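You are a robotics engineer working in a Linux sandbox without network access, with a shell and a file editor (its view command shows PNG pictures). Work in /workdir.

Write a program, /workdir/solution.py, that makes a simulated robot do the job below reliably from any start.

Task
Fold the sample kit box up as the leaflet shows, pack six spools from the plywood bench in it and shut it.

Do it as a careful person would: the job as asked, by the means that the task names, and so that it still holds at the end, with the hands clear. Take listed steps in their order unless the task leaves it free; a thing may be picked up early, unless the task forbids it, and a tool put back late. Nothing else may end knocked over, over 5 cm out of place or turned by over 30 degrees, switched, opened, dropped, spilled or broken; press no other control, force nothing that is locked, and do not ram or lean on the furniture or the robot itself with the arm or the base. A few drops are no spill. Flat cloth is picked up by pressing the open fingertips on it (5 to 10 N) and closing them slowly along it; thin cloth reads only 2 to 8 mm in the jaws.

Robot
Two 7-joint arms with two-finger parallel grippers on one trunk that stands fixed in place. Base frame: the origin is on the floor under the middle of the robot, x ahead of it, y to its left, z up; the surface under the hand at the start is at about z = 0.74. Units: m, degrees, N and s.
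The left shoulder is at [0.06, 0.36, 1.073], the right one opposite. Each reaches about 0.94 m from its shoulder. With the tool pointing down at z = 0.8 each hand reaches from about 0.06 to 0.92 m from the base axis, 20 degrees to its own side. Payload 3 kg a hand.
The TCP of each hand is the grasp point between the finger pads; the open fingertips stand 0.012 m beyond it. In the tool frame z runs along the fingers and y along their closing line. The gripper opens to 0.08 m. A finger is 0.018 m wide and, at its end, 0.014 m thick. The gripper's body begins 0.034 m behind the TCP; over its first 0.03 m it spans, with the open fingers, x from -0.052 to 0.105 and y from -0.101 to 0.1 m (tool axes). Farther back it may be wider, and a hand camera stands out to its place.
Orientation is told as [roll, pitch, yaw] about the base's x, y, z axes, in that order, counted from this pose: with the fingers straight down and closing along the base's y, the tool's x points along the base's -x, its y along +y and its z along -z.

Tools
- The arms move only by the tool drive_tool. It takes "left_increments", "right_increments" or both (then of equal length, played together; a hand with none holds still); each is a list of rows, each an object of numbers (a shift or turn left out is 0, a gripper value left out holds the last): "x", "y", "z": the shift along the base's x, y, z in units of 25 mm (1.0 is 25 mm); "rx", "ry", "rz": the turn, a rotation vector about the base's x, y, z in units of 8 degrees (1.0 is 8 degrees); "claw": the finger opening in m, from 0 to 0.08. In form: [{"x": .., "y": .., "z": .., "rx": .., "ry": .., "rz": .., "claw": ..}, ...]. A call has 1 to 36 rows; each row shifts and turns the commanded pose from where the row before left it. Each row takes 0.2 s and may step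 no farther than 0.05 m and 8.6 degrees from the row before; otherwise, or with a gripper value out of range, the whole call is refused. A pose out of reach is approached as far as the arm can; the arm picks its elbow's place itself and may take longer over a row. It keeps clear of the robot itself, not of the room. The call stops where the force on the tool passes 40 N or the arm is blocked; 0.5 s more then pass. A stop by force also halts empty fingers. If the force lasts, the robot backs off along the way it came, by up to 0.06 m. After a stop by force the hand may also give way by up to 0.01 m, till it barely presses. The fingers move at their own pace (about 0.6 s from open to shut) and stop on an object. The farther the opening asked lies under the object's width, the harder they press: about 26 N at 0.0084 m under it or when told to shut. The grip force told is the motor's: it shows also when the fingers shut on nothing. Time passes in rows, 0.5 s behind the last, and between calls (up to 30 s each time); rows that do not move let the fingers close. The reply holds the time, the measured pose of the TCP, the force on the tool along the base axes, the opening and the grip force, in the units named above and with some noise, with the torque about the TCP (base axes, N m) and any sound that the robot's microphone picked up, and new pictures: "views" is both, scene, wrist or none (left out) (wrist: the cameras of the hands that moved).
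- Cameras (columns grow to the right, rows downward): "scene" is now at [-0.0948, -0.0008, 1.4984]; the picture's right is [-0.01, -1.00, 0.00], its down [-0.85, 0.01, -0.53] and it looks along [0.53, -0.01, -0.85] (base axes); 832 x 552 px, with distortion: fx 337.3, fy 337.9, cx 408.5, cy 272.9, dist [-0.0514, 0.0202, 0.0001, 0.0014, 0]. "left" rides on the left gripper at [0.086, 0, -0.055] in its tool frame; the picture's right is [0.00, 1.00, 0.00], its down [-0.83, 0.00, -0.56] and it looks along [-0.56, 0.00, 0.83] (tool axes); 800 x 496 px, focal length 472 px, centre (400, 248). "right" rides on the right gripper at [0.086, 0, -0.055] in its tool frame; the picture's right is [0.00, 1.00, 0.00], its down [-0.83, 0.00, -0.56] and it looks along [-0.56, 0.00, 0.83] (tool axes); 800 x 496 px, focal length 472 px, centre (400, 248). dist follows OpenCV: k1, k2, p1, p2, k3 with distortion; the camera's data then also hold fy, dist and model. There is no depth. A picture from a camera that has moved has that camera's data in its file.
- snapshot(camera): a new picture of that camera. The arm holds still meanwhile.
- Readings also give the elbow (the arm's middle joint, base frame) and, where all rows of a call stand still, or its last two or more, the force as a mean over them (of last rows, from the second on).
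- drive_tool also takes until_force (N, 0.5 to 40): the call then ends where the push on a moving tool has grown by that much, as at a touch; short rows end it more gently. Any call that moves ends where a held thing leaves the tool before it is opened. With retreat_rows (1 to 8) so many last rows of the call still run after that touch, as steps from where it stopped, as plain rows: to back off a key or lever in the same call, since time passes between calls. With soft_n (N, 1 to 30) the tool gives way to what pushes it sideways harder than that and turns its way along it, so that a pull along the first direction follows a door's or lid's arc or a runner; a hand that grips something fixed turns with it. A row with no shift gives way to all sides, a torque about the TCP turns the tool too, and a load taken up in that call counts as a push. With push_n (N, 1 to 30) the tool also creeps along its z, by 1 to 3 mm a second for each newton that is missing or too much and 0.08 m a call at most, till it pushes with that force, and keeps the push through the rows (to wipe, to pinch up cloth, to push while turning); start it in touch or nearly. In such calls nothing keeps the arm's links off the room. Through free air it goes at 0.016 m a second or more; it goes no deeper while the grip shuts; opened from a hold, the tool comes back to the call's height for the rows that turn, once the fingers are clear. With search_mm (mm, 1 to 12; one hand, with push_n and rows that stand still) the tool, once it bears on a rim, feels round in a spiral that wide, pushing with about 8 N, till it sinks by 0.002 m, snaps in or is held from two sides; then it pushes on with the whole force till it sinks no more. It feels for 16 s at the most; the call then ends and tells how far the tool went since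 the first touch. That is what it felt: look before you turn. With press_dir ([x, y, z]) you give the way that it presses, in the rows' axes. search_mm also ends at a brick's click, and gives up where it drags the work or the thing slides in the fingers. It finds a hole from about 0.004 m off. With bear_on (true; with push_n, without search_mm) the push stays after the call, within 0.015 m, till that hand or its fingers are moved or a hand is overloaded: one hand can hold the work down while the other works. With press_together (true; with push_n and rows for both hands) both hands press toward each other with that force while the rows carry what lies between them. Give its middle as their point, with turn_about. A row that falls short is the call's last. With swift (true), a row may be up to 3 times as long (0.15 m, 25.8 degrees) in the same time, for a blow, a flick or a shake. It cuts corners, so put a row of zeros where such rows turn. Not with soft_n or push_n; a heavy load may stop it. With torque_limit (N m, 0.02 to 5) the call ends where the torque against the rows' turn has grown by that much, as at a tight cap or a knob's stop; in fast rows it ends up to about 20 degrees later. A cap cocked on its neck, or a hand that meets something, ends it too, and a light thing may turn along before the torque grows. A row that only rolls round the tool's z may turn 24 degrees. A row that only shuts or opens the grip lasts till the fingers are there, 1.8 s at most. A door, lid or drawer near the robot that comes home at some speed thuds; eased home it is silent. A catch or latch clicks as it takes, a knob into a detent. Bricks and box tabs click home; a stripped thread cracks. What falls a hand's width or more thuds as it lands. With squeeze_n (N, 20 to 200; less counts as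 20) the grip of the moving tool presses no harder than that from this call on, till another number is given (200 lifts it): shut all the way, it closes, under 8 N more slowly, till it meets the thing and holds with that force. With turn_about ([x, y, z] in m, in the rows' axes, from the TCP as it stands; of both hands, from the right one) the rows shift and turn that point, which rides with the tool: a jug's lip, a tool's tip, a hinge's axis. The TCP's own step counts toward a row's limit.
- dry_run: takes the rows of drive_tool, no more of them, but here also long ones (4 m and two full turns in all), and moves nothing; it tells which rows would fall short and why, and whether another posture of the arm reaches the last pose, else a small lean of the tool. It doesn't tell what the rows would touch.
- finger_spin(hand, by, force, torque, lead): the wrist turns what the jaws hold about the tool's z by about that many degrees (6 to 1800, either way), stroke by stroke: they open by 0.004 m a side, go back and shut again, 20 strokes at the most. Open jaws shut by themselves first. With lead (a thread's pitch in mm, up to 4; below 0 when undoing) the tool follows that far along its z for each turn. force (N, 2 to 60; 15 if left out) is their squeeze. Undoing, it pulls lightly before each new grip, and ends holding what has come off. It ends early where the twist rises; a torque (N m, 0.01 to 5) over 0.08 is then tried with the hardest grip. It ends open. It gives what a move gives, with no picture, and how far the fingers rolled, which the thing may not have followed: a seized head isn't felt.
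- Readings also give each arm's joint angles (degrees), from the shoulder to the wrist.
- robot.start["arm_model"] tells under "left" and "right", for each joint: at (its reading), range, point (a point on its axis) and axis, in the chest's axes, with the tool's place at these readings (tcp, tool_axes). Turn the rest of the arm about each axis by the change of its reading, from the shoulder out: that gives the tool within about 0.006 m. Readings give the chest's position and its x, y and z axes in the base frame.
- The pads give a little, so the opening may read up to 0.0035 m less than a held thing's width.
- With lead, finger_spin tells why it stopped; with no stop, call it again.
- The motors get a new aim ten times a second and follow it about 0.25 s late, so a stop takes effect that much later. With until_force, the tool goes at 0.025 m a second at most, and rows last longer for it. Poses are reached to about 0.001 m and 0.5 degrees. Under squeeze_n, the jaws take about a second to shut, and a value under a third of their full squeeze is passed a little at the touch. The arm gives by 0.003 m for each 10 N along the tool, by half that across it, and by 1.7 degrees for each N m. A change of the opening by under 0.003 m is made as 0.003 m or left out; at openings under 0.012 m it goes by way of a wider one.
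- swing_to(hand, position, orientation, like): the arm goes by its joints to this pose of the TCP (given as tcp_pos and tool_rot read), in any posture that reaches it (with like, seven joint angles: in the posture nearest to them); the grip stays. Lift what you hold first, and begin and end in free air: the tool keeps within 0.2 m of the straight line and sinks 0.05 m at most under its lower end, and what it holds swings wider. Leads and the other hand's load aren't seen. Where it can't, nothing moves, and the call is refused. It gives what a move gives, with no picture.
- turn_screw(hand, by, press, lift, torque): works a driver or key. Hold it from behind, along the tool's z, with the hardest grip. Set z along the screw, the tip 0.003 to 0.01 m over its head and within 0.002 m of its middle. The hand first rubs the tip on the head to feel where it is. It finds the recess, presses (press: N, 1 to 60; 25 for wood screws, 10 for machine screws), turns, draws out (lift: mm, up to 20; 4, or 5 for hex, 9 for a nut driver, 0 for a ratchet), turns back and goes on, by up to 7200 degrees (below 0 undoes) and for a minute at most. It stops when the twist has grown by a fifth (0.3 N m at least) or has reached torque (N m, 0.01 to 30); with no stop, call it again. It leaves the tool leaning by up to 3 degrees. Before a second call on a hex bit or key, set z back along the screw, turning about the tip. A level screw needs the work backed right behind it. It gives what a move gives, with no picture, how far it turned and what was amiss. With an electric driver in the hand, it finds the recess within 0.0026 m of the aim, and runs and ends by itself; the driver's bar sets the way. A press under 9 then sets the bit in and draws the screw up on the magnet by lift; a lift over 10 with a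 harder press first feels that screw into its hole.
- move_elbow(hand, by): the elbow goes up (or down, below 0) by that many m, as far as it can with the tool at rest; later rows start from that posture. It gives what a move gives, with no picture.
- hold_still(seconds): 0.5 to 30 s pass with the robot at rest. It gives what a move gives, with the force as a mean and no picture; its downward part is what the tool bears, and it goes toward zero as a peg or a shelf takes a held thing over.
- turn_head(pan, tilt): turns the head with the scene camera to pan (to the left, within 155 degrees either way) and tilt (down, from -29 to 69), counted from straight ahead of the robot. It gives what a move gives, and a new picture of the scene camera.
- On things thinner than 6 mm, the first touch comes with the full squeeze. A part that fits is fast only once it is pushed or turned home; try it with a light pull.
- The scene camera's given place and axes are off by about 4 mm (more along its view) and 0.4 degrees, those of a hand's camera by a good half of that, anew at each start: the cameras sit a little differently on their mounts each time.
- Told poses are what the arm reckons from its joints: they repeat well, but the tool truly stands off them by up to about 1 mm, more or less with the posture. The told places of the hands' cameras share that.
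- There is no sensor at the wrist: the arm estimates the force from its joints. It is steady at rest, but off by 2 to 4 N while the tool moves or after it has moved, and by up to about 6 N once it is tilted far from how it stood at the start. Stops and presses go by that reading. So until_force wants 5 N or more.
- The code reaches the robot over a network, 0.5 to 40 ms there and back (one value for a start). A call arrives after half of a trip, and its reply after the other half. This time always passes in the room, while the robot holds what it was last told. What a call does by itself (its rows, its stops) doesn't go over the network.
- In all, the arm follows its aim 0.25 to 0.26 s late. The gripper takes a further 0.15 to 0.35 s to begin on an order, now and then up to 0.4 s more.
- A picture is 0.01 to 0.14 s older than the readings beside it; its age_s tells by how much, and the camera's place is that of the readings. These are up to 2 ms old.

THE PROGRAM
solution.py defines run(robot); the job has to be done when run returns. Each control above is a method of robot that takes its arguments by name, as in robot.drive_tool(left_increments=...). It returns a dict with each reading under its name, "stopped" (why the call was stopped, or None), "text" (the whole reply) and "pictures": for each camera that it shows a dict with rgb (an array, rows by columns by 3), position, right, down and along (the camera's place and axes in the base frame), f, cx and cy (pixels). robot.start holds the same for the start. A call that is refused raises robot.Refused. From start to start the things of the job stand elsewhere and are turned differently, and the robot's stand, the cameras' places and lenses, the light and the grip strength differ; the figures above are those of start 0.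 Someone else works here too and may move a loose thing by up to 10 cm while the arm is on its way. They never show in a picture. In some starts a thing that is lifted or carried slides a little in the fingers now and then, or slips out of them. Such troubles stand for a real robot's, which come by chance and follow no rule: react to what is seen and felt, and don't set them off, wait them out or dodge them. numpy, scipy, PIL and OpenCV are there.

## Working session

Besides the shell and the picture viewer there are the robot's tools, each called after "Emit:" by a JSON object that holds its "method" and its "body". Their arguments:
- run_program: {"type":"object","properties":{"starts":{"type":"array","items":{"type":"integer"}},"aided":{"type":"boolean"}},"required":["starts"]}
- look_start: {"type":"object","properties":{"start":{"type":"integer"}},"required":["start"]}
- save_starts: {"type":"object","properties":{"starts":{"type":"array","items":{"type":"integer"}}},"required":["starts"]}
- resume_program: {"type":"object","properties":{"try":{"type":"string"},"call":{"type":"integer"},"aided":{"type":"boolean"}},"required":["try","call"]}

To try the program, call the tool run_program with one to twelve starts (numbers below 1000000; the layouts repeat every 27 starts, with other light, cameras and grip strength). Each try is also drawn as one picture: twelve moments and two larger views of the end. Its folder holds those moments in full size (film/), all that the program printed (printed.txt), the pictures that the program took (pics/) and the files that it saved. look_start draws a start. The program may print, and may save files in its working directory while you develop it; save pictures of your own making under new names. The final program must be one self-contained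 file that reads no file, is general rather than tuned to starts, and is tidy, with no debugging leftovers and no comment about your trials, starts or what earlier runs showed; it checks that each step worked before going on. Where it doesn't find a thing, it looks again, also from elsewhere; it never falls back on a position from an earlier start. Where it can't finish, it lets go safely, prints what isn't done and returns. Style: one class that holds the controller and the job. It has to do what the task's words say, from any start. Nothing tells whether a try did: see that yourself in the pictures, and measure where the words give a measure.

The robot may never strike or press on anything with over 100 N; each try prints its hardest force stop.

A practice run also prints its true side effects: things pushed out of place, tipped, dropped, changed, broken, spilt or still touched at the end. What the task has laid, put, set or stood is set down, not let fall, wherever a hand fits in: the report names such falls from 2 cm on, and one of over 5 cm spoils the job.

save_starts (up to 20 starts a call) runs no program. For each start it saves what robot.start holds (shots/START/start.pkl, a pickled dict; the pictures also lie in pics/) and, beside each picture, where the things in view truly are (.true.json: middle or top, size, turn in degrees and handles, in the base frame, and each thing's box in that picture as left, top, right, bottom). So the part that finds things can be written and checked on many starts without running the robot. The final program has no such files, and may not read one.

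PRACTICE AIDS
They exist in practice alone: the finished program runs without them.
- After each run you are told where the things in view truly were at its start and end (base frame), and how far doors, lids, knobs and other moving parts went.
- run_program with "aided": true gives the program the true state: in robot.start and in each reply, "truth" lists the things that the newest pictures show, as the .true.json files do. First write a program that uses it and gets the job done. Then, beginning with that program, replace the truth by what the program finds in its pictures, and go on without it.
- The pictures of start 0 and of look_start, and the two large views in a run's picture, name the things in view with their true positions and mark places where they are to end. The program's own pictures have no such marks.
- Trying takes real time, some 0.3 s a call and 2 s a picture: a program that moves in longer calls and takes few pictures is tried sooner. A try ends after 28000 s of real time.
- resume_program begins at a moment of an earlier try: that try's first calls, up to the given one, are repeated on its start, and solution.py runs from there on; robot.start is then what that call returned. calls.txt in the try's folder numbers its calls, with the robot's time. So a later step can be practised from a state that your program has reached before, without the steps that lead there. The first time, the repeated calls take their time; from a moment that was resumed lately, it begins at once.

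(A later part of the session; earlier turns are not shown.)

```bash
cd /workdir; cat src/4_ctl.py
```

```text
# ---------------------------------------------------------------- the job

CAMERAS = ("scene", "left", "right")
MOUNT_SPREAD = {"scene": np.array([4, 4, 6, 0.45, 0.45, 0.45]),
                **{hand: np.repeat([2.5, 0.25], 3) for hand in HANDS}}
FRONT = ("front wall", "wall top", "inner wall")
OPEN_LID = {"back wall": 44, "lid": 5}   # where the raised lid springs back to
SLANTS = (40, 30, 20)   # of the hand that folds a wing, the best first
GRIP_DEPTH = 13.0       # how far below its top the fingertips take a spool
CARRY_HEIGHT = 49.0     # of a carried spool's foot, just over the box's walls
PLACES = [(u, v) for u in (27, -23) for v in (52, -52, 0)]   # for the spools, in the box frame


class BoxPacker:
    """Holds the robot, what is known of the box and the spools, and the steps of the job."""

    def __init__(self, robot):
        self.robot = robot
        self.reading = robot.start
        self.arms = {hand: make_arm(robot.start, hand) for hand in HANDS}
        self.aims = {hand: self.measured(hand) for hand in HANDS}
        self.mounts = {name: np.zeros(6) for name in CAMERAS}
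        self.box = np.r_[450.0, 0.0, BENCH, np.zeros(len(NAMES))]
        self.views = []
        self.spools = []         # base-frame places of the tops of the spools seen last
        self.fetched = self.box[:3]   # where the spool stood that a hand last went for
        self.parks = {}          # where each hand's TCP waits between steps
        self.postures = {hand: self.joints(hand)[0] for hand in HANDS}   # chosen last for a step
        self.shunned = {hand: [] for hand in HANDS}   # postures that have failed in this step
        self.leaflet = np.inf    # x of the leaflet's foot
        self.rack = np.full(2, np.inf)   # x and y of the near corner of the rack left of the bench
        self.script = None       # the rows of a step, while it is only being rehearsed
        self.carrying = False
        self.clicks = 0          # of the front's tabs, heard since that wall was last down

    # ------------------------------------------------------------ frames and readings

    def measured(self, hand):
        angles = self.reading[f"{hand}_tool_rot"]
        return (1000 * np.array(self.reading[f"{hand}_tcp_pos"]),
                Rotation.from_euler("xyz", angles, degrees=True).as_matrix() @ DOWN)

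    def joints(self, hand):
        return np.array([self.reading[f"{hand}_joint angles"]], float)

    def opening(self, hand):
        return 1000 * self.reading[f"{hand}_opening"]

    def force(self, hand):
        return np.array(self.reading[f"{hand}_wrist_force"]) @ turn(Z, self.box[3])

    def angle(self, crease):
        return self.box[SLOT[crease]]

    def in_box(self, points):
        return (points - self.box[:3]) @ turn(Z, self.box[3])

    def in_base(self, pose):
        heading = turn(Z, self.box[3])
        axes = heading @ pose.axes
        return self.box[:3] + heading @ pose.tip - TIP * axes[:, 2], axes

    def here(self, hand):
        """The hand's pose in the box frame."""
        tcp, axes = self.measured(hand) if self.script is None else self.aims[hand]
        return Pose(self.in_box(tcp + TIP * axes[:, 2]),
                    turn(Z, -self.box[3]) @ self.aims[hand][1])

    def require(self, condition, trouble):
        if self.script is None and not condition:
            raise Stopped(trouble)

    # ------------------------------------------------------------ moving

    def go(self, paths, step=30, hold=0, **options):
        """Takes each hand through its poses, all hands in time with each other."""
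        goals = []
        for i in range(max(map(len, paths.values()))):
            poses = {hand: path[min(i, len(path) - 1)] for hand, path in paths.items()}
            goals.append(({hand: (*self.in_base(pose), pose.claw) for hand, pose in poses.items()},
                          min(pose.step or step for pose in poses.values())))
        self.travel(goals + goals[-1:] * hold, **options)

    def rows_to(self, goals):
        """Cuts the way through goals in the base frame, each with its step, into rows of aims."""
        rows, aims = [], dict(self.aims)
        for goal, step in goals:
            ways = {hand: (tcp - aims[hand][0], turn_between(aims[hand][1], axes))
                    for hand, (tcp, axes, _) in goal.items()}
            count = int(max(np.ceil(max(norm(shift) / step, norm(spin) / 8, 1) - 1e-6)
                            for shift, spin in ways.values()))
            rows += [{hand: (aims[hand][0] + shift * k / count,
                             turned(spin * k / count) @ aims[hand][1], goal[hand][2])
                      for hand, (shift, spin) in ways.items()} for k in range(1, count + 1)]
            aims.update({hand: aim[:2] for hand, aim in goal.items()})
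        return rows

    def travel(self, goals, **options):
        """Drives through the goals, or only records them while a step is being rehearsed."""
        if self.script is None:
            self.drive(self.rows_to(goals), **options)
            return
        for hand, (_, axes, _) in goals[0][0].items():
            if self.aims[hand] is None:
                self.aims[hand] = self.parks[hand], axes
                self.script.insert(0, {hand: (*self.aims[hand], None)})
        self.script += self.rows_to([(goal, 30) for goal, _ in goals])
        self.aims.update({hand: aim[:2] for hand, aim in goals[-1][0].items()})

    def drive(self, rows, jolts=False, **options):
        """Plays rows of aims.

        It goes on after a stop that is no mishap: card sliding out from between the fingers, a
        jolt on the hand that holds the box down or, with jolts, on one that is meant to touch.
        """
        resumed = 0
        while rows:
            batch = list(takewhile(lambda row: row.keys() == rows[0].keys(), rows[:36]))
            rows = rows[len(batch):]
            increments = {f"{hand}_increments": [] for hand in batch[0]}
            for row in batch:
                for hand, (tcp, axes, claw) in row.items():
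                    change = np.r_[(tcp - self.aims[hand][0]) / 25,
                                   turn_between(self.aims[hand][1], axes) / 8]
                    increment = dict(zip(("x", "y", "z", "rx", "ry", "rz"), change.tolist()))
                    if claw is not None:
                        increment["claw"] = float(np.clip(claw, 0, 80)) / 1000
                    increments[f"{hand}_increments"].append(increment)
                    self.aims[hand] = tcp, axes
            self.reading = self.robot.drive_tool(**increments, **options)
            self.clicks += self.reading.get("heard", "").count("click")
            why = self.reading["stopped"]
            if not why:
                self.heed_shortfalls()
                continue
            goal = {hand: (*aim, None) for hand, aim in self.aims.items()}
            self.aims = {hand: self.measured(hand) for hand in HANDS}
            slid_out = "left the tool" in why
            if "until_force" in options and not slid_out:
                return
            idle = {hand: goal[hand] for hand in HANDS if hand not in batch[0]}
            jolted = jolts or any(f"({hand} hand)" in why for hand in idle)
            if not (slid_out or jolted) or self.carrying or resumed == 4 or "row " not in why:
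                raise Stopped(why)
            resumed += 1
            done = int(why.split("row ")[1].split()[0])
            goal.update(batch[done - 1])
            if max(norm(goal[hand][0] - self.aims[hand][0]) for hand in HANDS) > 25:
                raise Stopped(why)
            back = [(idle, 2.5)] * bool(idle) + [(batch[done - 1], 0.8 if jolts else 2)]
            rows = self.rows_to(back) + batch[done:] + rows

    def heed_shortfalls(self):
        """Notes where a hand has fallen short of its rows; more than a little ends the step."""
        for line in self.reading["text"].splitlines():
            if "hand out of reach" in line:
                hand = line.split()[0]
                self.aims[hand] = self.measured(hand)
                misses = re.findall(r"short by ([\d.]+) m and ([\d.]+) deg", line)
                if not misses or (np.array(misses, float) > (0.008, 3)).any():
                    self.shunned[hand].append(self.postures[hand])
                    raise Stopped("a pose was out of reach")

    def wait(self, seconds):
        if self.script is None:
            self.reading = self.robot.hold_still(seconds=seconds)

    def lift(self, hand, height):
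        """Eases the hand off what it presses on, and takes it straight up."""
        pose = self.here(hand)
        self.go({hand: [shifted(pose, z=3)]}, step=6, jolts=True)
        self.go({hand: [shifted(pose, z=height - pose.tip[2])]})

    def park(self, hands=HANDS):
        away = [hand for hand in hands if norm(self.aims[hand][0] - self.parks[hand]) > 5]
        if away:
            goal = {hand: (self.parks[hand], self.aims[hand][1], None) for hand in away}
            self.travel([(goal, 45)])
        for hand in away:
            if self.script is None and norm(self.measured(hand)[0] - self.aims[hand][0]) > 3:
                self.aims[hand] = self.measured(hand)

    def withdraw(self, hand):
        """Sets down or lets go of what the hand holds, and draws its fingers back."""
        if self.carrying and 38 < self.opening(hand) < 47:
            pose = self.here(hand)
            self.go({hand: [shifted(pose, z=5 - pose.tip[2])]}, step=5, until_force=6)
        eased = shifted(self.here(hand), z=2)
        opened = eased._replace(claw=self.opening(hand) + 10)
        drawn = shifted(opened, *(-50 * eased.axes[:, 2]), step=8)
        self.go({hand: [eased] * 3 + [opened] * 4 + [drawn]})

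    def back_off(self):
        """Withdraws the hands that are at work, the higher one first, and parks them."""
        low = [hand for hand in HANDS if self.aims[hand][0][2] < self.box[2] + 225]
        moves = [(self.withdraw, hand) for hand in sorted(low, key=lambda h: -self.aims[h][0][2])]
        moves += [(self.park, hands) for hands in (HANDS, HANDS[:1], HANDS[1:])]
        for move, hands in moves:
            try:
                move(hands)
            except (Stopped, self.robot.Refused) as trouble:
                print(f"While backing off: {trouble}")
        self.carrying = False

    # ------------------------------------------------------------ choosing postures

    def margins(self, hand, joints):
        """For each posture, in mm, the least room to joint limits, own arm and surroundings."""
        arm = self.arms[hand]
        links = capsules(arm, joints)
        limit = np.minimum(joints - arm["limits"][:, 0], arm["limits"][:, 1] - joints).min(1)
        own = gaps(links, links, slice(6, None), slice(0, 3)).min((1, 2))
        bench = (links[:, 4:10, :, 2].min(2) - RADII[4:10]).min(1) - self.box[2] - SPOOL_HEIGHT
        ahead = links[:, 4:, :, [0, 2]] - (self.leaflet, self.box[2])
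        slope = unit(70)
        leaflet = norm(ahead - np.clip(ahead @ slope, 0, 282)[..., None] * slope)
        leaflet = np.where((ahead @ unit(-20) > 0) & (ahead @ slope < 282), -leaflet, leaflet)
        leaflet = (leaflet.min(2) - RADII[4:]).min(1)
        side = 750 - abs(links[:, 4, :, 1]).max(1) - RADII[4]
        shares = np.linspace(0, 1, 7)[:, None]
        short = self.rack - (1 - shares) * links[:, 3:, :1, :2] - shares * links[:, 3:, 1:, :2]
        rack = norm(np.maximum(short, 0)) + np.minimum(short.max(3), 0)
        rack = (rack.min(2) - RADII[3:]).min(1)
        return np.array([3 * (limit - 1), own - 38, bench + 10, leaflet + 5, side,
                         np.minimum(rack, 3 * rack) - 10]), links

    def rehearse(self, step, arguments):
        """The aims that a step would take each of its hands through, from their parks and back."""
        aims, self.aims, self.script = self.aims, dict.fromkeys(HANDS), []
        try:
            step(*arguments)
            hands = [hand for hand in HANDS if self.aims[hand] is not None]
            self.park(hands)
            rows, now = [], {}
            for row in self.script:
                now = {**now, **row}
                if len(now) == len(hands) and (not rows or any(
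                        norm(now[hand][0] - rows[-1][hand][0]) > 10
                        or abs(now[hand][1] - rows[-1][hand][1]).max() > 0.06 for hand in hands)):
                    rows.append(now)
            return {hand: [row[hand][:2] for row in rows] for hand in hands}
        finally:
            self.aims, self.script = aims, None

    def swing_merit(self, hand, start, end):
        """How much room a swing by the joints leaves, for stacks of postures at the park."""
        merits = []
        for share in (0.15, 0.35, 0.5, 0.65, 0.85):
            between = start + share * (end - start)
            stray = forward(self.arms[hand], between)[0] - self.parks[hand]
            room = self.margins(hand, between)[0].min(0)
            merits += [room + 15, 150 - norm(stray), 55 + stray[:, 2]]
        return np.min(merits, 0)

    def routes_to(self, hand, postures):
        """Ways to swing to each posture in one, two and four legs: their merits and their stops."""
        arm, routes = self.arms[hand], []
        stops = np.array([self.joints(hand).repeat(len(postures), 0), postures])
        while True:
            legs = list(zip(stops, stops[1:]))
            routes.append((np.min([self.swing_merit(hand, *leg) for leg in legs], 0), stops[1:]))
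            if len(legs) == 4:
                return routes
            halfway = [(start + end) / 2 for start, end in legs]
            halfway = [follow(arm, q, self.parks[hand], forward(arm, q)[1], 6) for q in halfway]
            stops = np.insert(stops, range(1, len(stops)), halfway, 0)

    def options_for(self, hand, path, keep=18):
        """The best postures to start a path in: the postures, their merits and their links."""
        arm, now = self.arms[hand], self.joints(hand)
        starts = np.r_[follow(arm, now, *path[0], 20), postures_for(arm, *path[0])]
        merit = np.max([merit for merit, _ in self.routes_to(hand, starts)], 0).clip(max=25)
        for posture in self.shunned[hand]:
            merit -= 40 * (abs(starts - posture).max(1) < 20)
        joints, track = starts, []
        for tcp, axes in path:
            joints = follow(arm, joints, tcp, axes)
            margins, links = self.margins(hand, joints)
            merit = np.min([merit, *margins, 30 - 10 * norm(forward(arm, joints)[0] - tcp)], 0)
            track.append(links)
        chosen = []
        for i in np.argsort(-merit + 0.02 * abs(starts - now).max(1)):
            if (len(chosen) < keep and merit[i] > min(merit.max() - 10, 0)
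                    and all(abs(starts[i] - starts[j]).max() > 14 for j in chosen)):
                chosen.append(i)
        return starts[chosen], merit[chosen], np.array(track, np.float32)[:, chosen]

    def plan(self, paths):
        """The merit of the best pair of starting postures for these paths, and those postures."""
        found = {hand: self.options_for(hand, paths[hand]) if hand in paths else
                 (self.joints(hand), np.array([25.0]),
                  capsules(self.arms[hand], self.joints(hand))[None]) for hand in HANDS}
        (lefts, left_merit, left), (rights, right_merit, right) = found["left"], found["right"]
        between = gaps(left[:, :, None], right[:, None], slice(4, None), slice(4, None))
        between[..., -2:, -2:] = np.inf  # the steps themselves keep the two hands apart
        merit = np.minimum(np.minimum(left_merit[:, None], right_merit),
                           between.min((0, 3, 4)) - 25)
        effort = (abs(lefts - self.joints("left")).max(1)[:, None]
                  + abs(rights - self.joints("right")).max(1))
        i, j = np.unravel_index((merit - 0.02 * effort).argmax(), merit.shape)
        return merit[i, j], {"left": lefts[i], "right": rights[j]}

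    def perform(self, step, variants):
        """Does a step in the first of its variants that leaves the arms room, or else the best."""
        best = None
        for arguments in variants:
            paths = self.rehearse(step, arguments)
            merit, postures = self.plan(paths)
            if best is None or merit > best[0] + 2:
                best = merit, postures, paths, arguments
            if merit > 12:
                break
        self.require(best, "there is no room for the hand")
        _, self.postures, paths, arguments = best
        for hand, path in paths.items():
            posture = self.postures[hand]
            if abs(posture - self.joints(hand)).max() > 2:
                _, stops = max(self.routes_to(hand, posture[None]),
                               key=lambda route: min(route[0][0], 20))
                for stop in stops[:-1]:
                    axes = forward(self.arms[hand], stop)[1][0]
                    self.swing(hand, self.parks[hand], axes, stop[0])
                self.swing(hand, *path[0], posture)
        step(*arguments)
        self.park()

    def swing(self, hand, tcp, axes, posture):
        angles = Rotation.from_matrix(axes @ DOWN).as_euler("xyz", degrees=True)
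        try:
            self.reading = self.robot.swing_to(hand=hand, position=(tcp / 1000).tolist(),
                                               orientation=angles.tolist(), like=posture.tolist())
        except self.robot.Refused as trouble:
            self.shunned[hand].append(self.postures[hand])
            raise Stopped(trouble) from trouble
        self.aims[hand] = self.measured(hand) if self.reading["stopped"] else (tcp, axes)
        self.require(not self.reading["stopped"], self.reading["stopped"])

    # ------------------------------------------------------------ looking

    def photograph(self, cameras=CAMERAS):
        """New views, with the pixels marked that the robot itself may cover."""
        views = []
        for name in cameras:
            views.append(make_view(name, self.robot.snapshot(camera=name)["pictures"][name]))
            mount(views[-1], self.mounts[name])
            for hand in HANDS:
                links = capsules(self.arms[hand], self.joints(hand))[0]
                seen = slice(7 if hand == name else None)  # no camera sees its own wrist
                for share in np.linspace(0, 1, 6):
                    hide(views[-1], share * links[seen, 0] + (1 - share) * links[seen, 1],
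                         RADII[seen] + 3)
                tcp, axes = self.measured(hand)
                fingers = [(0, s * (self.opening(hand) / 2 + aside), -back) for s in (1, -1)
                           for aside, back in ((7, -6), (8, 3), (14, 14), (16, 28))]
                hide(views[-1], tcp + fingers @ axes.T, (12, 13, 15, 17) * 2)
        return views

    def fit_box(self, views, guesses, creases=(), calibrate=False):
        """Fits the box and the named creases to the views; tells whether they bear a fit out.

        Until one fits well, each guess is tried after a coarse search for the place, then after
        a scan of the creases too, and last as it is.
        """
        free = [SLOT[name] for name in creases]
        spread = np.r_[20, 20, 0.02, 10, np.full(len(NAMES) - 1, 0.05 if calibrate else 1.5)]
        spread[free] = 12
        slack = {name: MOUNT_SPREAD[name] * (1 if calibrate else 0.05) for name in CAMERAS}
        fits, panels = [], [NAMES.index(name) for name in creases]
        searched = (search(views, guess, scanned)[1]
                    for scanned in ([(), creases] if creases else [()]) for guess in guesses)
        for start in chain(searched, guesses):
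            fits.append(refine(views, start, spread, self.mounts, slack))
            expected, matched = fits[-1][2:]
            if (matched.sum() > 0.8 * expected.sum()
                    and (matched[panels] > 0.7 * expected[panels] + 8).all()):
                break
        fitted, mounts, expected, matched = max(fits, key=lambda fit: (2 * fit[3] - fit[2]).sum())
        if matched.sum() < max(60, 0.55 * expected.sum()):
            return False
        self.box[[0, 1, 3] + free] = fitted[[0, 1, 3] + free]
        if calibrate:
            self.mounts = mounts
        return True

    def look(self, hoped=None):
        """Measures the box's place, and the angles of the creases that hoped gives a guess for."""
        if self.script is not None:
            return
        if hoped and self.clicks >= 2:  # what the tabs lock needs no measuring
            self.box[[SLOT[name] for name in FRONT[1:]]] = 90
            hoped = {name: hoped[name] for name in hoped if name not in FRONT[1:]}
        guesses = [self.box.copy()]
        if hoped:
            guesses.insert(0, self.box.copy())
            guesses[0][[SLOT[name] for name in hoped]] = list(hoped.values())
        self.views = self.photograph()
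        self.require(self.fit_box(self.views, guesses, list(hoped or ())),
                     "the pictures do not show the box as it should be")

    def look_before_touching(self, hoped=None):
        before = self.box.copy()
        self.look(hoped)
        self.require(norm(self.box[:2] - before[:2]) < 20 and abs(self.box[3] - before[3]) < 6,
                     "the box has been moved")
```

```bash
cd /workdir; cat src/5_job.py | head -420
```

```text
    # ------------------------------------------------------------ finding the things

    def set_parks(self):
        self.parks = {hand: np.array([max(self.box[0], 470), self.box[1] + 250 * SIGN[hand],
                                      self.box[2] + 250]) for hand in HANDS}

    def note_surroundings(self, view):
        """The leaflet stands right behind the blank, and a rack at the bench's left end."""
        self.leaflet = edge_points(self.box)[:, 0].max() + 5
        self.rack = np.array([bench_edge(view, self.box[:3] - 60 * X, -X, 450)[0] + 68,
                              bench_edge(view, self.box[:3] + (50, 350, 0), Y, 150)[1] + 18])

    def find_blank(self):
        """Finds the flat blank, and from several views of it how the cameras sit on the robot."""
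        for attempt in range(3):
            views = self.photograph()
            guesses = [np.r_[x, y, BENCH, heading, np.zeros(len(NAMES) - 1)]
                       for x in (400, 550) for y in (-100, 100) for heading in (-15, 15)]
            if self.fit_box(views, [max((search(views[:1], guess, ()) for guess in guesses),
                                        key=lambda x: x[0])[1]], calibrate=True):
                break
            self.parks = {hand: self.aims[hand][0] + (0, 60 * SIGN[hand], 20) for hand in HANDS}
            self.park()
        else:
            raise Failed("the flat box was not found")
        self.note_surroundings(views[0])
        self.set_parks()
        self.park()
        near = self.parks["left"][0] - self.box[0]
        views = []
        for u, v, z, heading in ((near, 170, 200, 0), (near, 190, 190, 60), (near, 170, 180, 120)):
            self.go({hand: [Pose(turn(Z, -self.box[3]) @ (u, s * v, z),
                                 upright(-s * heading - self.box[3]))]
                     for hand, s in SIGN.items()}, step=45)
            views += self.photograph(HANDS)
        self.park()
        self.views = self.photograph()
        self.perform(self.feel_height, [(hand,) for hand in HANDS])
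        self.mounts = {name: np.zeros(6) for name in CAMERAS}
        self.require(self.fit_box(views + self.views, [self.box], calibrate=True),
                     "the box was not seen well")

    def feel_height(self, hand):
        """Touches the flat blank, which tells the bench's height better than the pictures do."""
        card = Pose((0, SIGN[hand] * 20, 2 * HALF), across(hand, 0), 0)
        self.go({hand: [shifted(card, z=60), shifted(card, z=8, step=20)]}, step=45)
        self.go({hand: [shifted(card, z=-8)]}, step=0.8, until_force=7)
        if self.script is None:
            self.box[2] += self.here(hand).tip[2] - 2 * HALF
        self.lift(hand, 70)

    def find_spools(self):
        """Lists the six clearest spools that the newest views show on the bench and in the box."""
        found = []
        for view in self.views:
            for score, top in spools_in(view, self.box[:3] + (20, 0, SPOOL_HEIGHT), (300, 480), 2):
                if self.is_packed(top):
                    sight = view["position"] - top
                    top = top + sight * 2 * HALF / sight[2]
                found.append((score + 0.2 * (view["name"] != "scene"), top))
        self.spools = []
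        for _, top in sorted(found, key=lambda x: -x[0]):
            if len(self.spools) < 6 and all(norm(top - other) > 38 for other in self.spools):
                self.spools.append(top)

    def is_packed(self, top):
        u, v, _ = self.in_box(top)
        return -70 < u < 72 and abs(v) < 94

    # ------------------------------------------------------------ the tray

    def take_edge(self, hand, edge, inward, axes, holder, push):
        """Sets the shut fingers on the bench and slides them against a flat panel's cut edge.

        The other hand goes down its path meanwhile. Gives where the edge is and the height at
        which the fingertips just touch the bench.
        """
        outside = Pose(np.array([*edge, 0.0]) - (FINGER + 2.5) * inward, axes, 0)
        self.go({hand: [shifted(outside, z=62), shifted(outside, z=9, step=20),
                        shifted(outside, z=3.5, step=1.5), shifted(outside, z=-2, step=0.6)],
                 OTHER[hand]: holder}, jolts=True)
        if self.script is not None:
            return np.array([*edge, 0.0])
        level = self.here(hand).tip[2] + 0.1
        self.require(level < 3, "the fingers did not reach the bench")
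        if level < -1.5:  # the fingers have gone down past the bench's edge
            level = 0.4
        outside = shifted(outside, z=level)
        self.go({hand: [outside]})
        idle, advance = self.force(hand) @ inward, 4.0
        while advance < 13:
            self.go({hand: [shifted(outside, *(advance * inward))]}, step=0.6, jolts=True)
            felt = idle - self.force(hand) @ inward
            if felt > push:
                reached = (self.here(hand).tip - outside.tip) @ inward
                return outside.tip + (reached + FINGER) * inward - 0.7 * Z
            advance += min((push + 2.5 - felt) / 3.3, 2)
        raise Stopped("the card's edge was not felt")

    def fold_side(self, hand, u, attempt):
        """Pries a side up by its edge, gets a finger behind it and bends it well over."""
        s, name, holder = SIGN[hand], f"{hand} side", OTHER[hand]
        hinge, level = 94.0, 0.0
        hold = pressing(Pose((u, -s * 50, 4), across(holder, 12), 50), 8)

        def at(angle, radius, off=HALF, lower=0, lean=0):
            axes = upright(0, -s * lean)
            corner = (u, s * (hinge + radius * cos(angle) + off * sin(angle)),
                      level + HALF + radius * sin(angle) - off * cos(angle) - lower)
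            return Pose(corner + s * FINGER * axes[:, 1], axes, 0)

        def over(angle):
            return at(angle, 33, lean=np.interp(angle, (80, 120), (0, 18)))

        self.go({hand: [Pose((u, s * 158, 75), upright(0), 0)], holder: hold[:1]}, step=45)
        self.look_before_touching()
        if self.angle(name) < 10:
            _, edge, level = self.take_edge(hand, (u, s * 137.4), -s * Y, upright(0), hold,
                                            5.5 + 1.5 * attempt)
            hinge = abs(edge) - 43.4
            self.go({hand: [at(angle, 39.9 - 0.4 * attempt, 0.65) for angle in range(3, 40, 3)]},
                    step=4, hold=4, jolts=True)
            self.go({hand: [at(24, 45), at(12, 46), at(3, 46)]}, step=10)
            self.look({name: 15})
            self.require(self.angle(name) > 8, f"the {name} slipped off the finger")
            start, hinge = 12, 94.0
        else:
            start = min(self.angle(name), 80) - 3
            low = at(start - 6, 47, lower=4 * (start > 20))
            self.go({hand: [shifted(low, z=60), shifted(low, z=20), shifted(low, z=10), low],
                     holder: hold})
        path = [at(angle, 42.4, lower=np.interp(angle, (12, 50, 80), (7, 5, 9)))
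                for angle in np.arange(start, 81, 6)]
        end = 155 + 4 * attempt * (start > 60)
        self.go({hand: path + [over(angle) for angle in (90, 100, 110, 120, 128, 133, 138, 143, 148,
                                                         152, end)]}, step=7)
        self.wait(10)
        self.go({hand: [over(135), over(120), over(100), Pose((u, s * 135, 40), upright(0)),
                        Pose((u, s * 150, 80), upright(0))]}, step=20)
        self.lift(holder, 80)

    def fold_ears(self, hand, ends, hold_at, lean, attempt):
        """Grips the ears of one side in turn and swings them in about their creases."""
        s, holder = SIGN[hand], OTHER[hand]
        if hold_at == "lid":
            hold = pressing(Pose((170, -s * 80, 4), across(holder, 12), 50), 7)
        else:
            hold = pressing(Pose((-115, -s * 78, 4), upright(90 * s, -12, Y), 0), 7)

        def at(e, angle, claw, out=0, z=26):
            radius = 40 if e > 0 else 45
            axes = pitched(-s * angle, 0) if e > 0 else pitched(s * (angle - 180), -lean)
            return Pose((e * (68.3 + radius * cos(angle) + out * sin(angle)),
                         s * (94 - radius * sin(angle) + out * cos(angle)), z), axes, claw)

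        for i, end in enumerate(ends):
            e = 1 if end == "back" else -1
            start = max(self.angle(f"{hand} {end} ear"), 0)
            wide = 16 if start < 10 else 0
            if i == 0:
                self.go({hand: [at(e, start, 44, wide, 75)], holder: hold[:1]}, step=45)
                self.look_before_touching()
                self.go({holder: hold})
            self.go({hand: [at(e, start, 44, wide, 70)]
                     + [at(e, start, claw, wide * share) for claw, share in
                        ((44, 1), (30, 0.6), (14, 0.25), (0, 0.12), (0, 0.06), (0, 0))]}, hold=1)
            self.require(0.8 < self.opening(hand) < 6, f"the {hand} {end} ear is not in the grip")
            last = 150 + 5 * attempt * (start > 60)
            self.go({hand: [at(e, angle, 0) for angle in np.linspace(start, last, 20)]})
            self.wait(4)
            self.go({hand: [at(e, angle, 0) for angle in np.linspace(last, 100, 8)[1:]]
                     + [at(e, 100, 16)] * 3 + [at(e, 100, 16, 0, 70)]})
        self.lift(holder, 80)

    def roll_front(self, hand, attempt):
        """Stands the front wall up, rolls it in over the ears and sets its tabs in their slots."""
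        s, holder = SIGN[hand], OTHER[hand]
        hold = pressing(Pose((50, -s * 8, 6.5), upright(0, 28, Y), 30), 8)

        def astride(inner, along, pitch=0, depth=0, spare=3):
            rear = front_point(90, 90, inner, along) - (0, depth)
            claw = (rear[0] + 73.5 + spare) / cos(pitch)
            u, z = rear - unit(pitch) * claw / 2
            return Pose((u, s * 50, z), turn(Y, -pitch) @ across(hand, 12), claw)

        if self.angle("front wall") < 80:
            self.clicks = 0
        if self.angle("wall top") + self.angle("inner wall") < 50:
            self.raise_front(hand, hold, attempt)
            # The wall's top bears on the ears: only a push close to it creases it fully.
            self.go({hand: [astride(0, 25, 9, -2, 1), astride(0, 24, 18, -1, 0),
                            astride(4, 18, 18, 2, 0), astride(10, 12, 18, 5, 0)]}, step=3, hold=5)
            self.go({hand: [astride(12, 18, 12, 2, 1), astride(15, 25, 6, 1)]}, step=3)
        else:
            self.raise_rolled_front(hand, hold)
        self.go({hand: [astride(inner, along) for inner, along in
                        ((20, 32), (30, 34), (40, 35), (50, 36), (60, 37), (66, 37))]}, step=3)
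        self.seat_front(hand, shifted(astride(66, 37, spare=0), u=-1, claw=0))
        self.lift(holder, 90)
        self.require(self.clicks >= 2, "the inner wall's tabs did not click home")

    def seat_front(self, hand, pinch):
        """Pinches the inner wall upright, drags its tabs into their slots and presses them home."""
        self.go({hand: [pinch]}, hold=3, jolts=True)
        for _ in range(6):
            if self.script is None and self.opening(hand) > 10.5:
                # Rocking the hand lifts the inner wall, whose tabs drag on the floor.
                pinch = shifted(pinch, u=self.here(hand).tip[0] - pinch.tip[0] - 2)
                self.go({hand: [pinch._replace(axes=turn(Y, pitch) @ pinch.axes)
                                for pitch in (4, 0, -4, -4, -4, 0)]}, hold=1)
        pinched = self.script is not None or self.opening(hand) < 13
        if pinched:
            pinch = shifted(pinch, u=self.here(hand).tip[0] - pinch.tip[0] - 0.7)
            self.go({hand: [pinch] * 2 + [shifted(pinch, z=-11)]}, step=1, hold=2, squeeze_n=20)
            if self.script is None and self.clicks < 2:
                self.go({hand: [shifted(pinch, z=-12, axes=across(hand, lean))
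                                for lean in (15, 18, 15, 12, 9, 6, 9, 12) * 2]})
        free = self.here(hand)._replace(claw=26)
        clear = shifted(free, z=58 - free.tip[2])
        self.go({hand: [free._replace(claw=None)] + [free] * 3 + [clear]}, squeeze_n=200)
        self.require(pinched, "the inner wall did not come upright")
        top = Pose((-65, SIGN[hand] * 45, 48), across(hand, 12), 0)
        self.go({hand: [shifted(top, z=10)] * 4 + [shifted(top, z=5), shifted(top, z=-6, step=2)]},
                hold=2)
        deeper = np.clip((31 - self.force(hand)[2]) / 3, 0, 7)
        self.go({hand: [shifted(top, z=-6 - deeper)]}, step=1, hold=4)
        self.go({hand: [shifted(top, z=10), shifted(top, v=SIGN[hand] * 70, z=25)]})

    def raise_front(self, hand, hold, attempt):
        """Pries the flat front up by its edge, then pushes it upright and its upper part over."""
        v, holder = SIGN[hand] * 50, OTHER[hand]

        def at(point, claw=0, lean=12):
            return Pose((point[0] - FINGER - claw / 2, v, point[1]), across(hand, lean), claw)

        def under(wall, top, out):
            return front_point(wall, top, top, 41.5 + out) - (0, 11)

        low = at(under(19, 0, 9))
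        self.go({hand: [Pose((-182, v, 80), across(hand, 0), 0)], holder: hold[:1]}, step=45)
        self.look_before_touching()
        if self.angle("front wall") < 12:
            edge, _, level = self.take_edge(hand, (-164.5, v), X, across(hand, 0), hold,
                                            5.5 + 1.5 * attempt)
            path = [front_point(wall, min(0.7 * wall, 12), min(0.6 * wall, 11),
                                np.interp(wall, (0, 25), (38.3, 40)) - 0.4 * attempt, 0.65)
                    + (edge + 163.2, level) for wall in [*np.arange(1, 15, 1.5), *range(16, 57, 3)]]
            self.go({hand: [at(point, lean=0) for point in path]}, step=7, hold=3, jolts=True)
            self.go({hand: [at(path[-1] + (-8, 0)), at(path[-1] + (-24, -2)), shifted(low, z=30),
                            low]}, step=20)
            self.look({"front wall": 21})
            self.require(self.angle("front wall") > 11, "the front slipped off the finger")
        else:
            self.go({hand: [shifted(low, z=60), shifted(low, z=20), shifted(low, z=10), low],
                     holder: hold})
        rising = [at(under(wall, top, -1), np.clip(2 * (wall - 40), 0, 40)) for wall, top in
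                  ((19, 2), (22, 4), (26, 7), (32, 9), (38, 10), (44, 10), (50, 10), (56, 10),
                   (62, 10), (68, 11))]
        rising += [at(front_point(wall, top, 10, 32), 40) for wall, top in
                   ((74, 12), (80, 13), (86, 14), (90, 17))]
        rolling = [at(front_point(90, top, 14, along), 40) for top, along in
                   ((24, 32), (32, 33), (40, 34), (50, 35), (60, 36), (68, 37), (76, 38))]
        self.go({hand: rising + rolling}, step=7)

    def raise_rolled_front(self, hand, hold):
        """Pushes a front that has sprung back upright, and gets the other finger on top of it."""
        def at(wall, claw, pitch):
            u, z = np.array([-74, -9]) + 43.2 * unit(180 - wall) + unit(pitch) * claw / 2
            return Pose((u, SIGN[hand] * 50, z), turn(Y, -pitch) @ across(hand, 12), claw)

        wall = min(self.angle("front wall"), 80) - 14
        start = shifted(at(wall, 80, 10), u=-4)
        self.go({hand: [shifted(start, z=70)], OTHER[hand]: hold[:1]}, step=45)
        self.look_before_touching()
        self.go({hand: [shifted(start, z=60), shifted(start, z=20), shifted(start, z=10), start],
                 OTHER[hand]: hold})
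        self.go({hand: [at(angle, 80, 10) for angle in np.linspace(wall, 90, 8)]
                 + [at(90, claw, 20) for claw in (80, 80, 72, 64, 56, 48, 42, 42)]
                 + [at(90, 42, pitch) for pitch in (15, 10, 5)]}, step=5)

    # ------------------------------------------------------------ the lid

    @staticmethod
    def on_floor(hand):
        return pressing(Pose((-30, SIGN[hand] * 12, 4), upright(0, -9, Y), 70), 8)

    def raise_back(self, hand):
        """Tips the tray to get a hand under the lid, which then bends the back wall up."""
        s, holder = SIGN[hand], OTHER[hand]
        pivot = np.array([-72.85, 0, 0])

        def tipped(angle, claw, z=0):
            tilt = turn(Y, -angle)
            return Pose(pivot + tilt @ ((-68.3, -s * 10, 20 + z) - pivot),
                        tilt @ across(holder, 10), claw)

        def behind(wall):
            return behind_lid(hand, wall, 105 if self.angle(f"{hand} wing") < 15 else 80)

        outside = behind_lid(hand, 37, 165)
        self.go({holder: [tipped(0, 30, 60)], hand: [shifted(outside, z=60)]}, step=45)
        self.look_before_touching()
        self.go({holder: [tipped(0, 30, 45), tipped(0, 30), tipped(0, 16), tipped(0, 0)],
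                 hand: [outside]}, hold=3)
        self.require(6 < self.opening(holder) < 13, "the front wall is not in the grip")
        self.go({holder: [tipped(angle, 0, 0.5) for angle in np.linspace(0, 23, 7)]})
        self.go({hand: [behind(37)]})
        shares = np.linspace(0, 1, 9)[1:]
        self.go({holder: [tipped(23 * (1 - share), 0, -3 * share ** 4) for share in shares],
                 hand: [behind(37 + 13 * share) for share in shares]}, step=10)
        self.go({hand: [behind(wall) for wall in np.linspace(50, 94, 9)]}, step=12)
        self.wait(3)
        self.go({hand: [behind(wall) for wall in np.linspace(90, 37, 6)] + [outside]}, step=20)
        self.go({holder: [tipped(0, 0)] + [tipped(0, 30)] * 3 + [tipped(0, 30, 70)],
                 hand: [outside] * 4 + [shifted(outside, z=50)]})

    def lid_slope(self):
        u, z = lid_point(self.angle("back wall"), self.angle("lid"), 108)
        return np.degrees(np.arctan2(z, u - 71.5))

    def let_lid_back(self, hand, out):
        """Opens the fork on the upright lid by degrees, eases the lid back and draws out."""
        pose = self.here(hand)
        self.go({hand: [pose._replace(claw=claw) for claw in range(16, 81, 8)]
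                 + [astride_lid(hand, slope, out) for slope in (70, 64, 58, 53, 48)]}, step=12)
        outside = astride_lid(hand, 48, 165)
        self.go({hand: [shifted(outside._replace(step=12), v=-SIGN[hand] * 35), outside,
                        shifted(outside, z=40)]})
        self.lift(OTHER[hand], 90)

    def fold_wing(self, hand, slant, attempt):
        """Stands the lid up, sweeps its wing round with one finger and pinches it to the lid.

        The fork slants forward by up to slant, so that the wing's edge rides on the fingertip.
        """
        s, holder = SIGN[hand], OTHER[hand]
        hold = self.on_floor(holder)
        wing, rest = max(self.angle(f"{hand} wing"), 0), min(self.angle("back wall"), 60)

        def at(corner, heading, claw):
            ahead, out = corner - unit(heading) * claw / 2
            return Pose((71.5 - ahead, s * (89.6 + out), 96.5), fork(hand, 85, -heading), claw)

        def sweeping(angle):
            along = unit(90 - angle)
            radius = np.interp(angle, (70, 120), (15 + 0.15 * slant, 23))
            corner = radius * along + HALF * unit(180 - angle)
            if angle < 90 - slant:
                corner += FINGER * (along - unit(slant))
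            give = (np.interp(angle, (0, 12, 60, 90, 145), (7, 11, 10, 6, 0)),
                    -np.interp(angle, (30, 70, 110, 145), (0, 6, 6, 1)))
            return at(corner + give, np.interp(angle, (90 - slant, 125), (slant, 0)),
                      np.interp(angle, (110, 120, 130, 145), (30, 28, 22, 15.5)))

        if wing < 60:
            way = [behind_lid(hand, rest - 11, 160, 30)]
            way += [behind_lid(hand, wall, 89.6 + 20 * cos(wing), 30)
                    for wall in np.linspace(rest - 11, 90, 9)]
        else:
            slopes = np.linspace(min(self.lid_slope(), 65) - 5, 75, 6)
            way = [astride_lid(hand, slopes[0], 160)] + [astride_lid(hand, x, 78) for x in slopes]
            way += [at((0, -8) + claw * unit(slant), slant, claw) for claw in (80, 70, 60, 50, 40)]
        self.go({hand: [shifted(way[0], z=50)], holder: [shifted(hold[0], z=20)]}, step=45)
        self.look_before_touching()
        self.go({hand: way[:1], holder: hold})
        self.go({hand: way[1:]}, step=12)
        self.go({hand: [sweeping(angle) for angle in np.linspace(min(wing, 70), 145, 15)]}, step=4)
        self.go({hand: [sweeping(145)._replace(claw=7 - attempt)]}, hold=3)
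        self.wait(4)
        self.let_lid_back(hand, 72)

    def fold_flap(self, hand, clamp):
        """One hand clamps the upright lid by its flat wing; the other bends the flap forward."""
        s, hold = SIGN[clamp], self.on_floor(hand)
        crease = np.array([79, 177.0])

        def on_flap(angle, radius):
            return crease + radius * unit(90 + angle) + HALF * unit(angle)

        def at(point, claw):
            return Pose((point[0], s * 64, point[1]), across(hand, 12), claw)

        def behind(angle, radius, claw):
            return at(on_flap(angle, radius) + (FINGER + claw / 2, 0), claw)

        def astride(angle):
            claw = crease[0] + HALF + 16 - on_flap(angle, 24)[0]
            return at(on_flap(angle, 24) + (claw / 2, -1), claw)

        slopes = np.linspace(min(self.lid_slope(), 65) - 6, 70, 5)
        outside = astride_lid(clamp, slopes[0], 160)
        self.go({clamp: [shifted(outside, z=30)], hand: [shifted(hold[0], z=20)]}, step=45)
        self.look_before_touching()
        self.go({clamp: [outside], hand: hold})
        self.go({clamp: [astride_lid(clamp, slope, 92) for slope in slopes]
                 + [astride_lid(clamp, 78, 88, 50), astride_lid(clamp, 85, 85, 20),
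                    Pose((79, s * 85, 151), fork(clamp), 0)]}, step=12, hold=4)
        self.require(0.8 < self.opening(clamp) < 6, "the lid is not in the grip")
        round_lid = [Pose((-60, -s * 40, 150), upright(0), 0),
                     Pose((-50, -s * 40, 260), upright(45 * s), 0)]
        self.lift(hand, 70)
        self.go({hand: round_lid + [shifted(behind(0, 28, 0), u=10, z=45)]}, step=45)
        self.go({hand: [shifted(behind(0, 28, 0), u=10)]})
        self.go({hand: [behind(*values) for values in ((12, 28, 0), (25, 28, 0), (38, 29, 10),
                                                       (50, 30, 20), (62, 31, 30), (74, 33, 40),
                                                       (85, 34, 40))]}, step=4)
        bent = astride(100)
        self.go({hand: [astride(90), bent]}, step=3)
        self.wait(4)
        self.go({hand: [shifted(bent, u=-10, z=14, claw=55)]
                 + [shifted(bent, u=-20, z=z, claw=80) for z in (26, 30, 75)]})
        self.go({hand: round_lid[::-1] + hold}, step=45)
        self.let_lid_back(clamp, 88)
```

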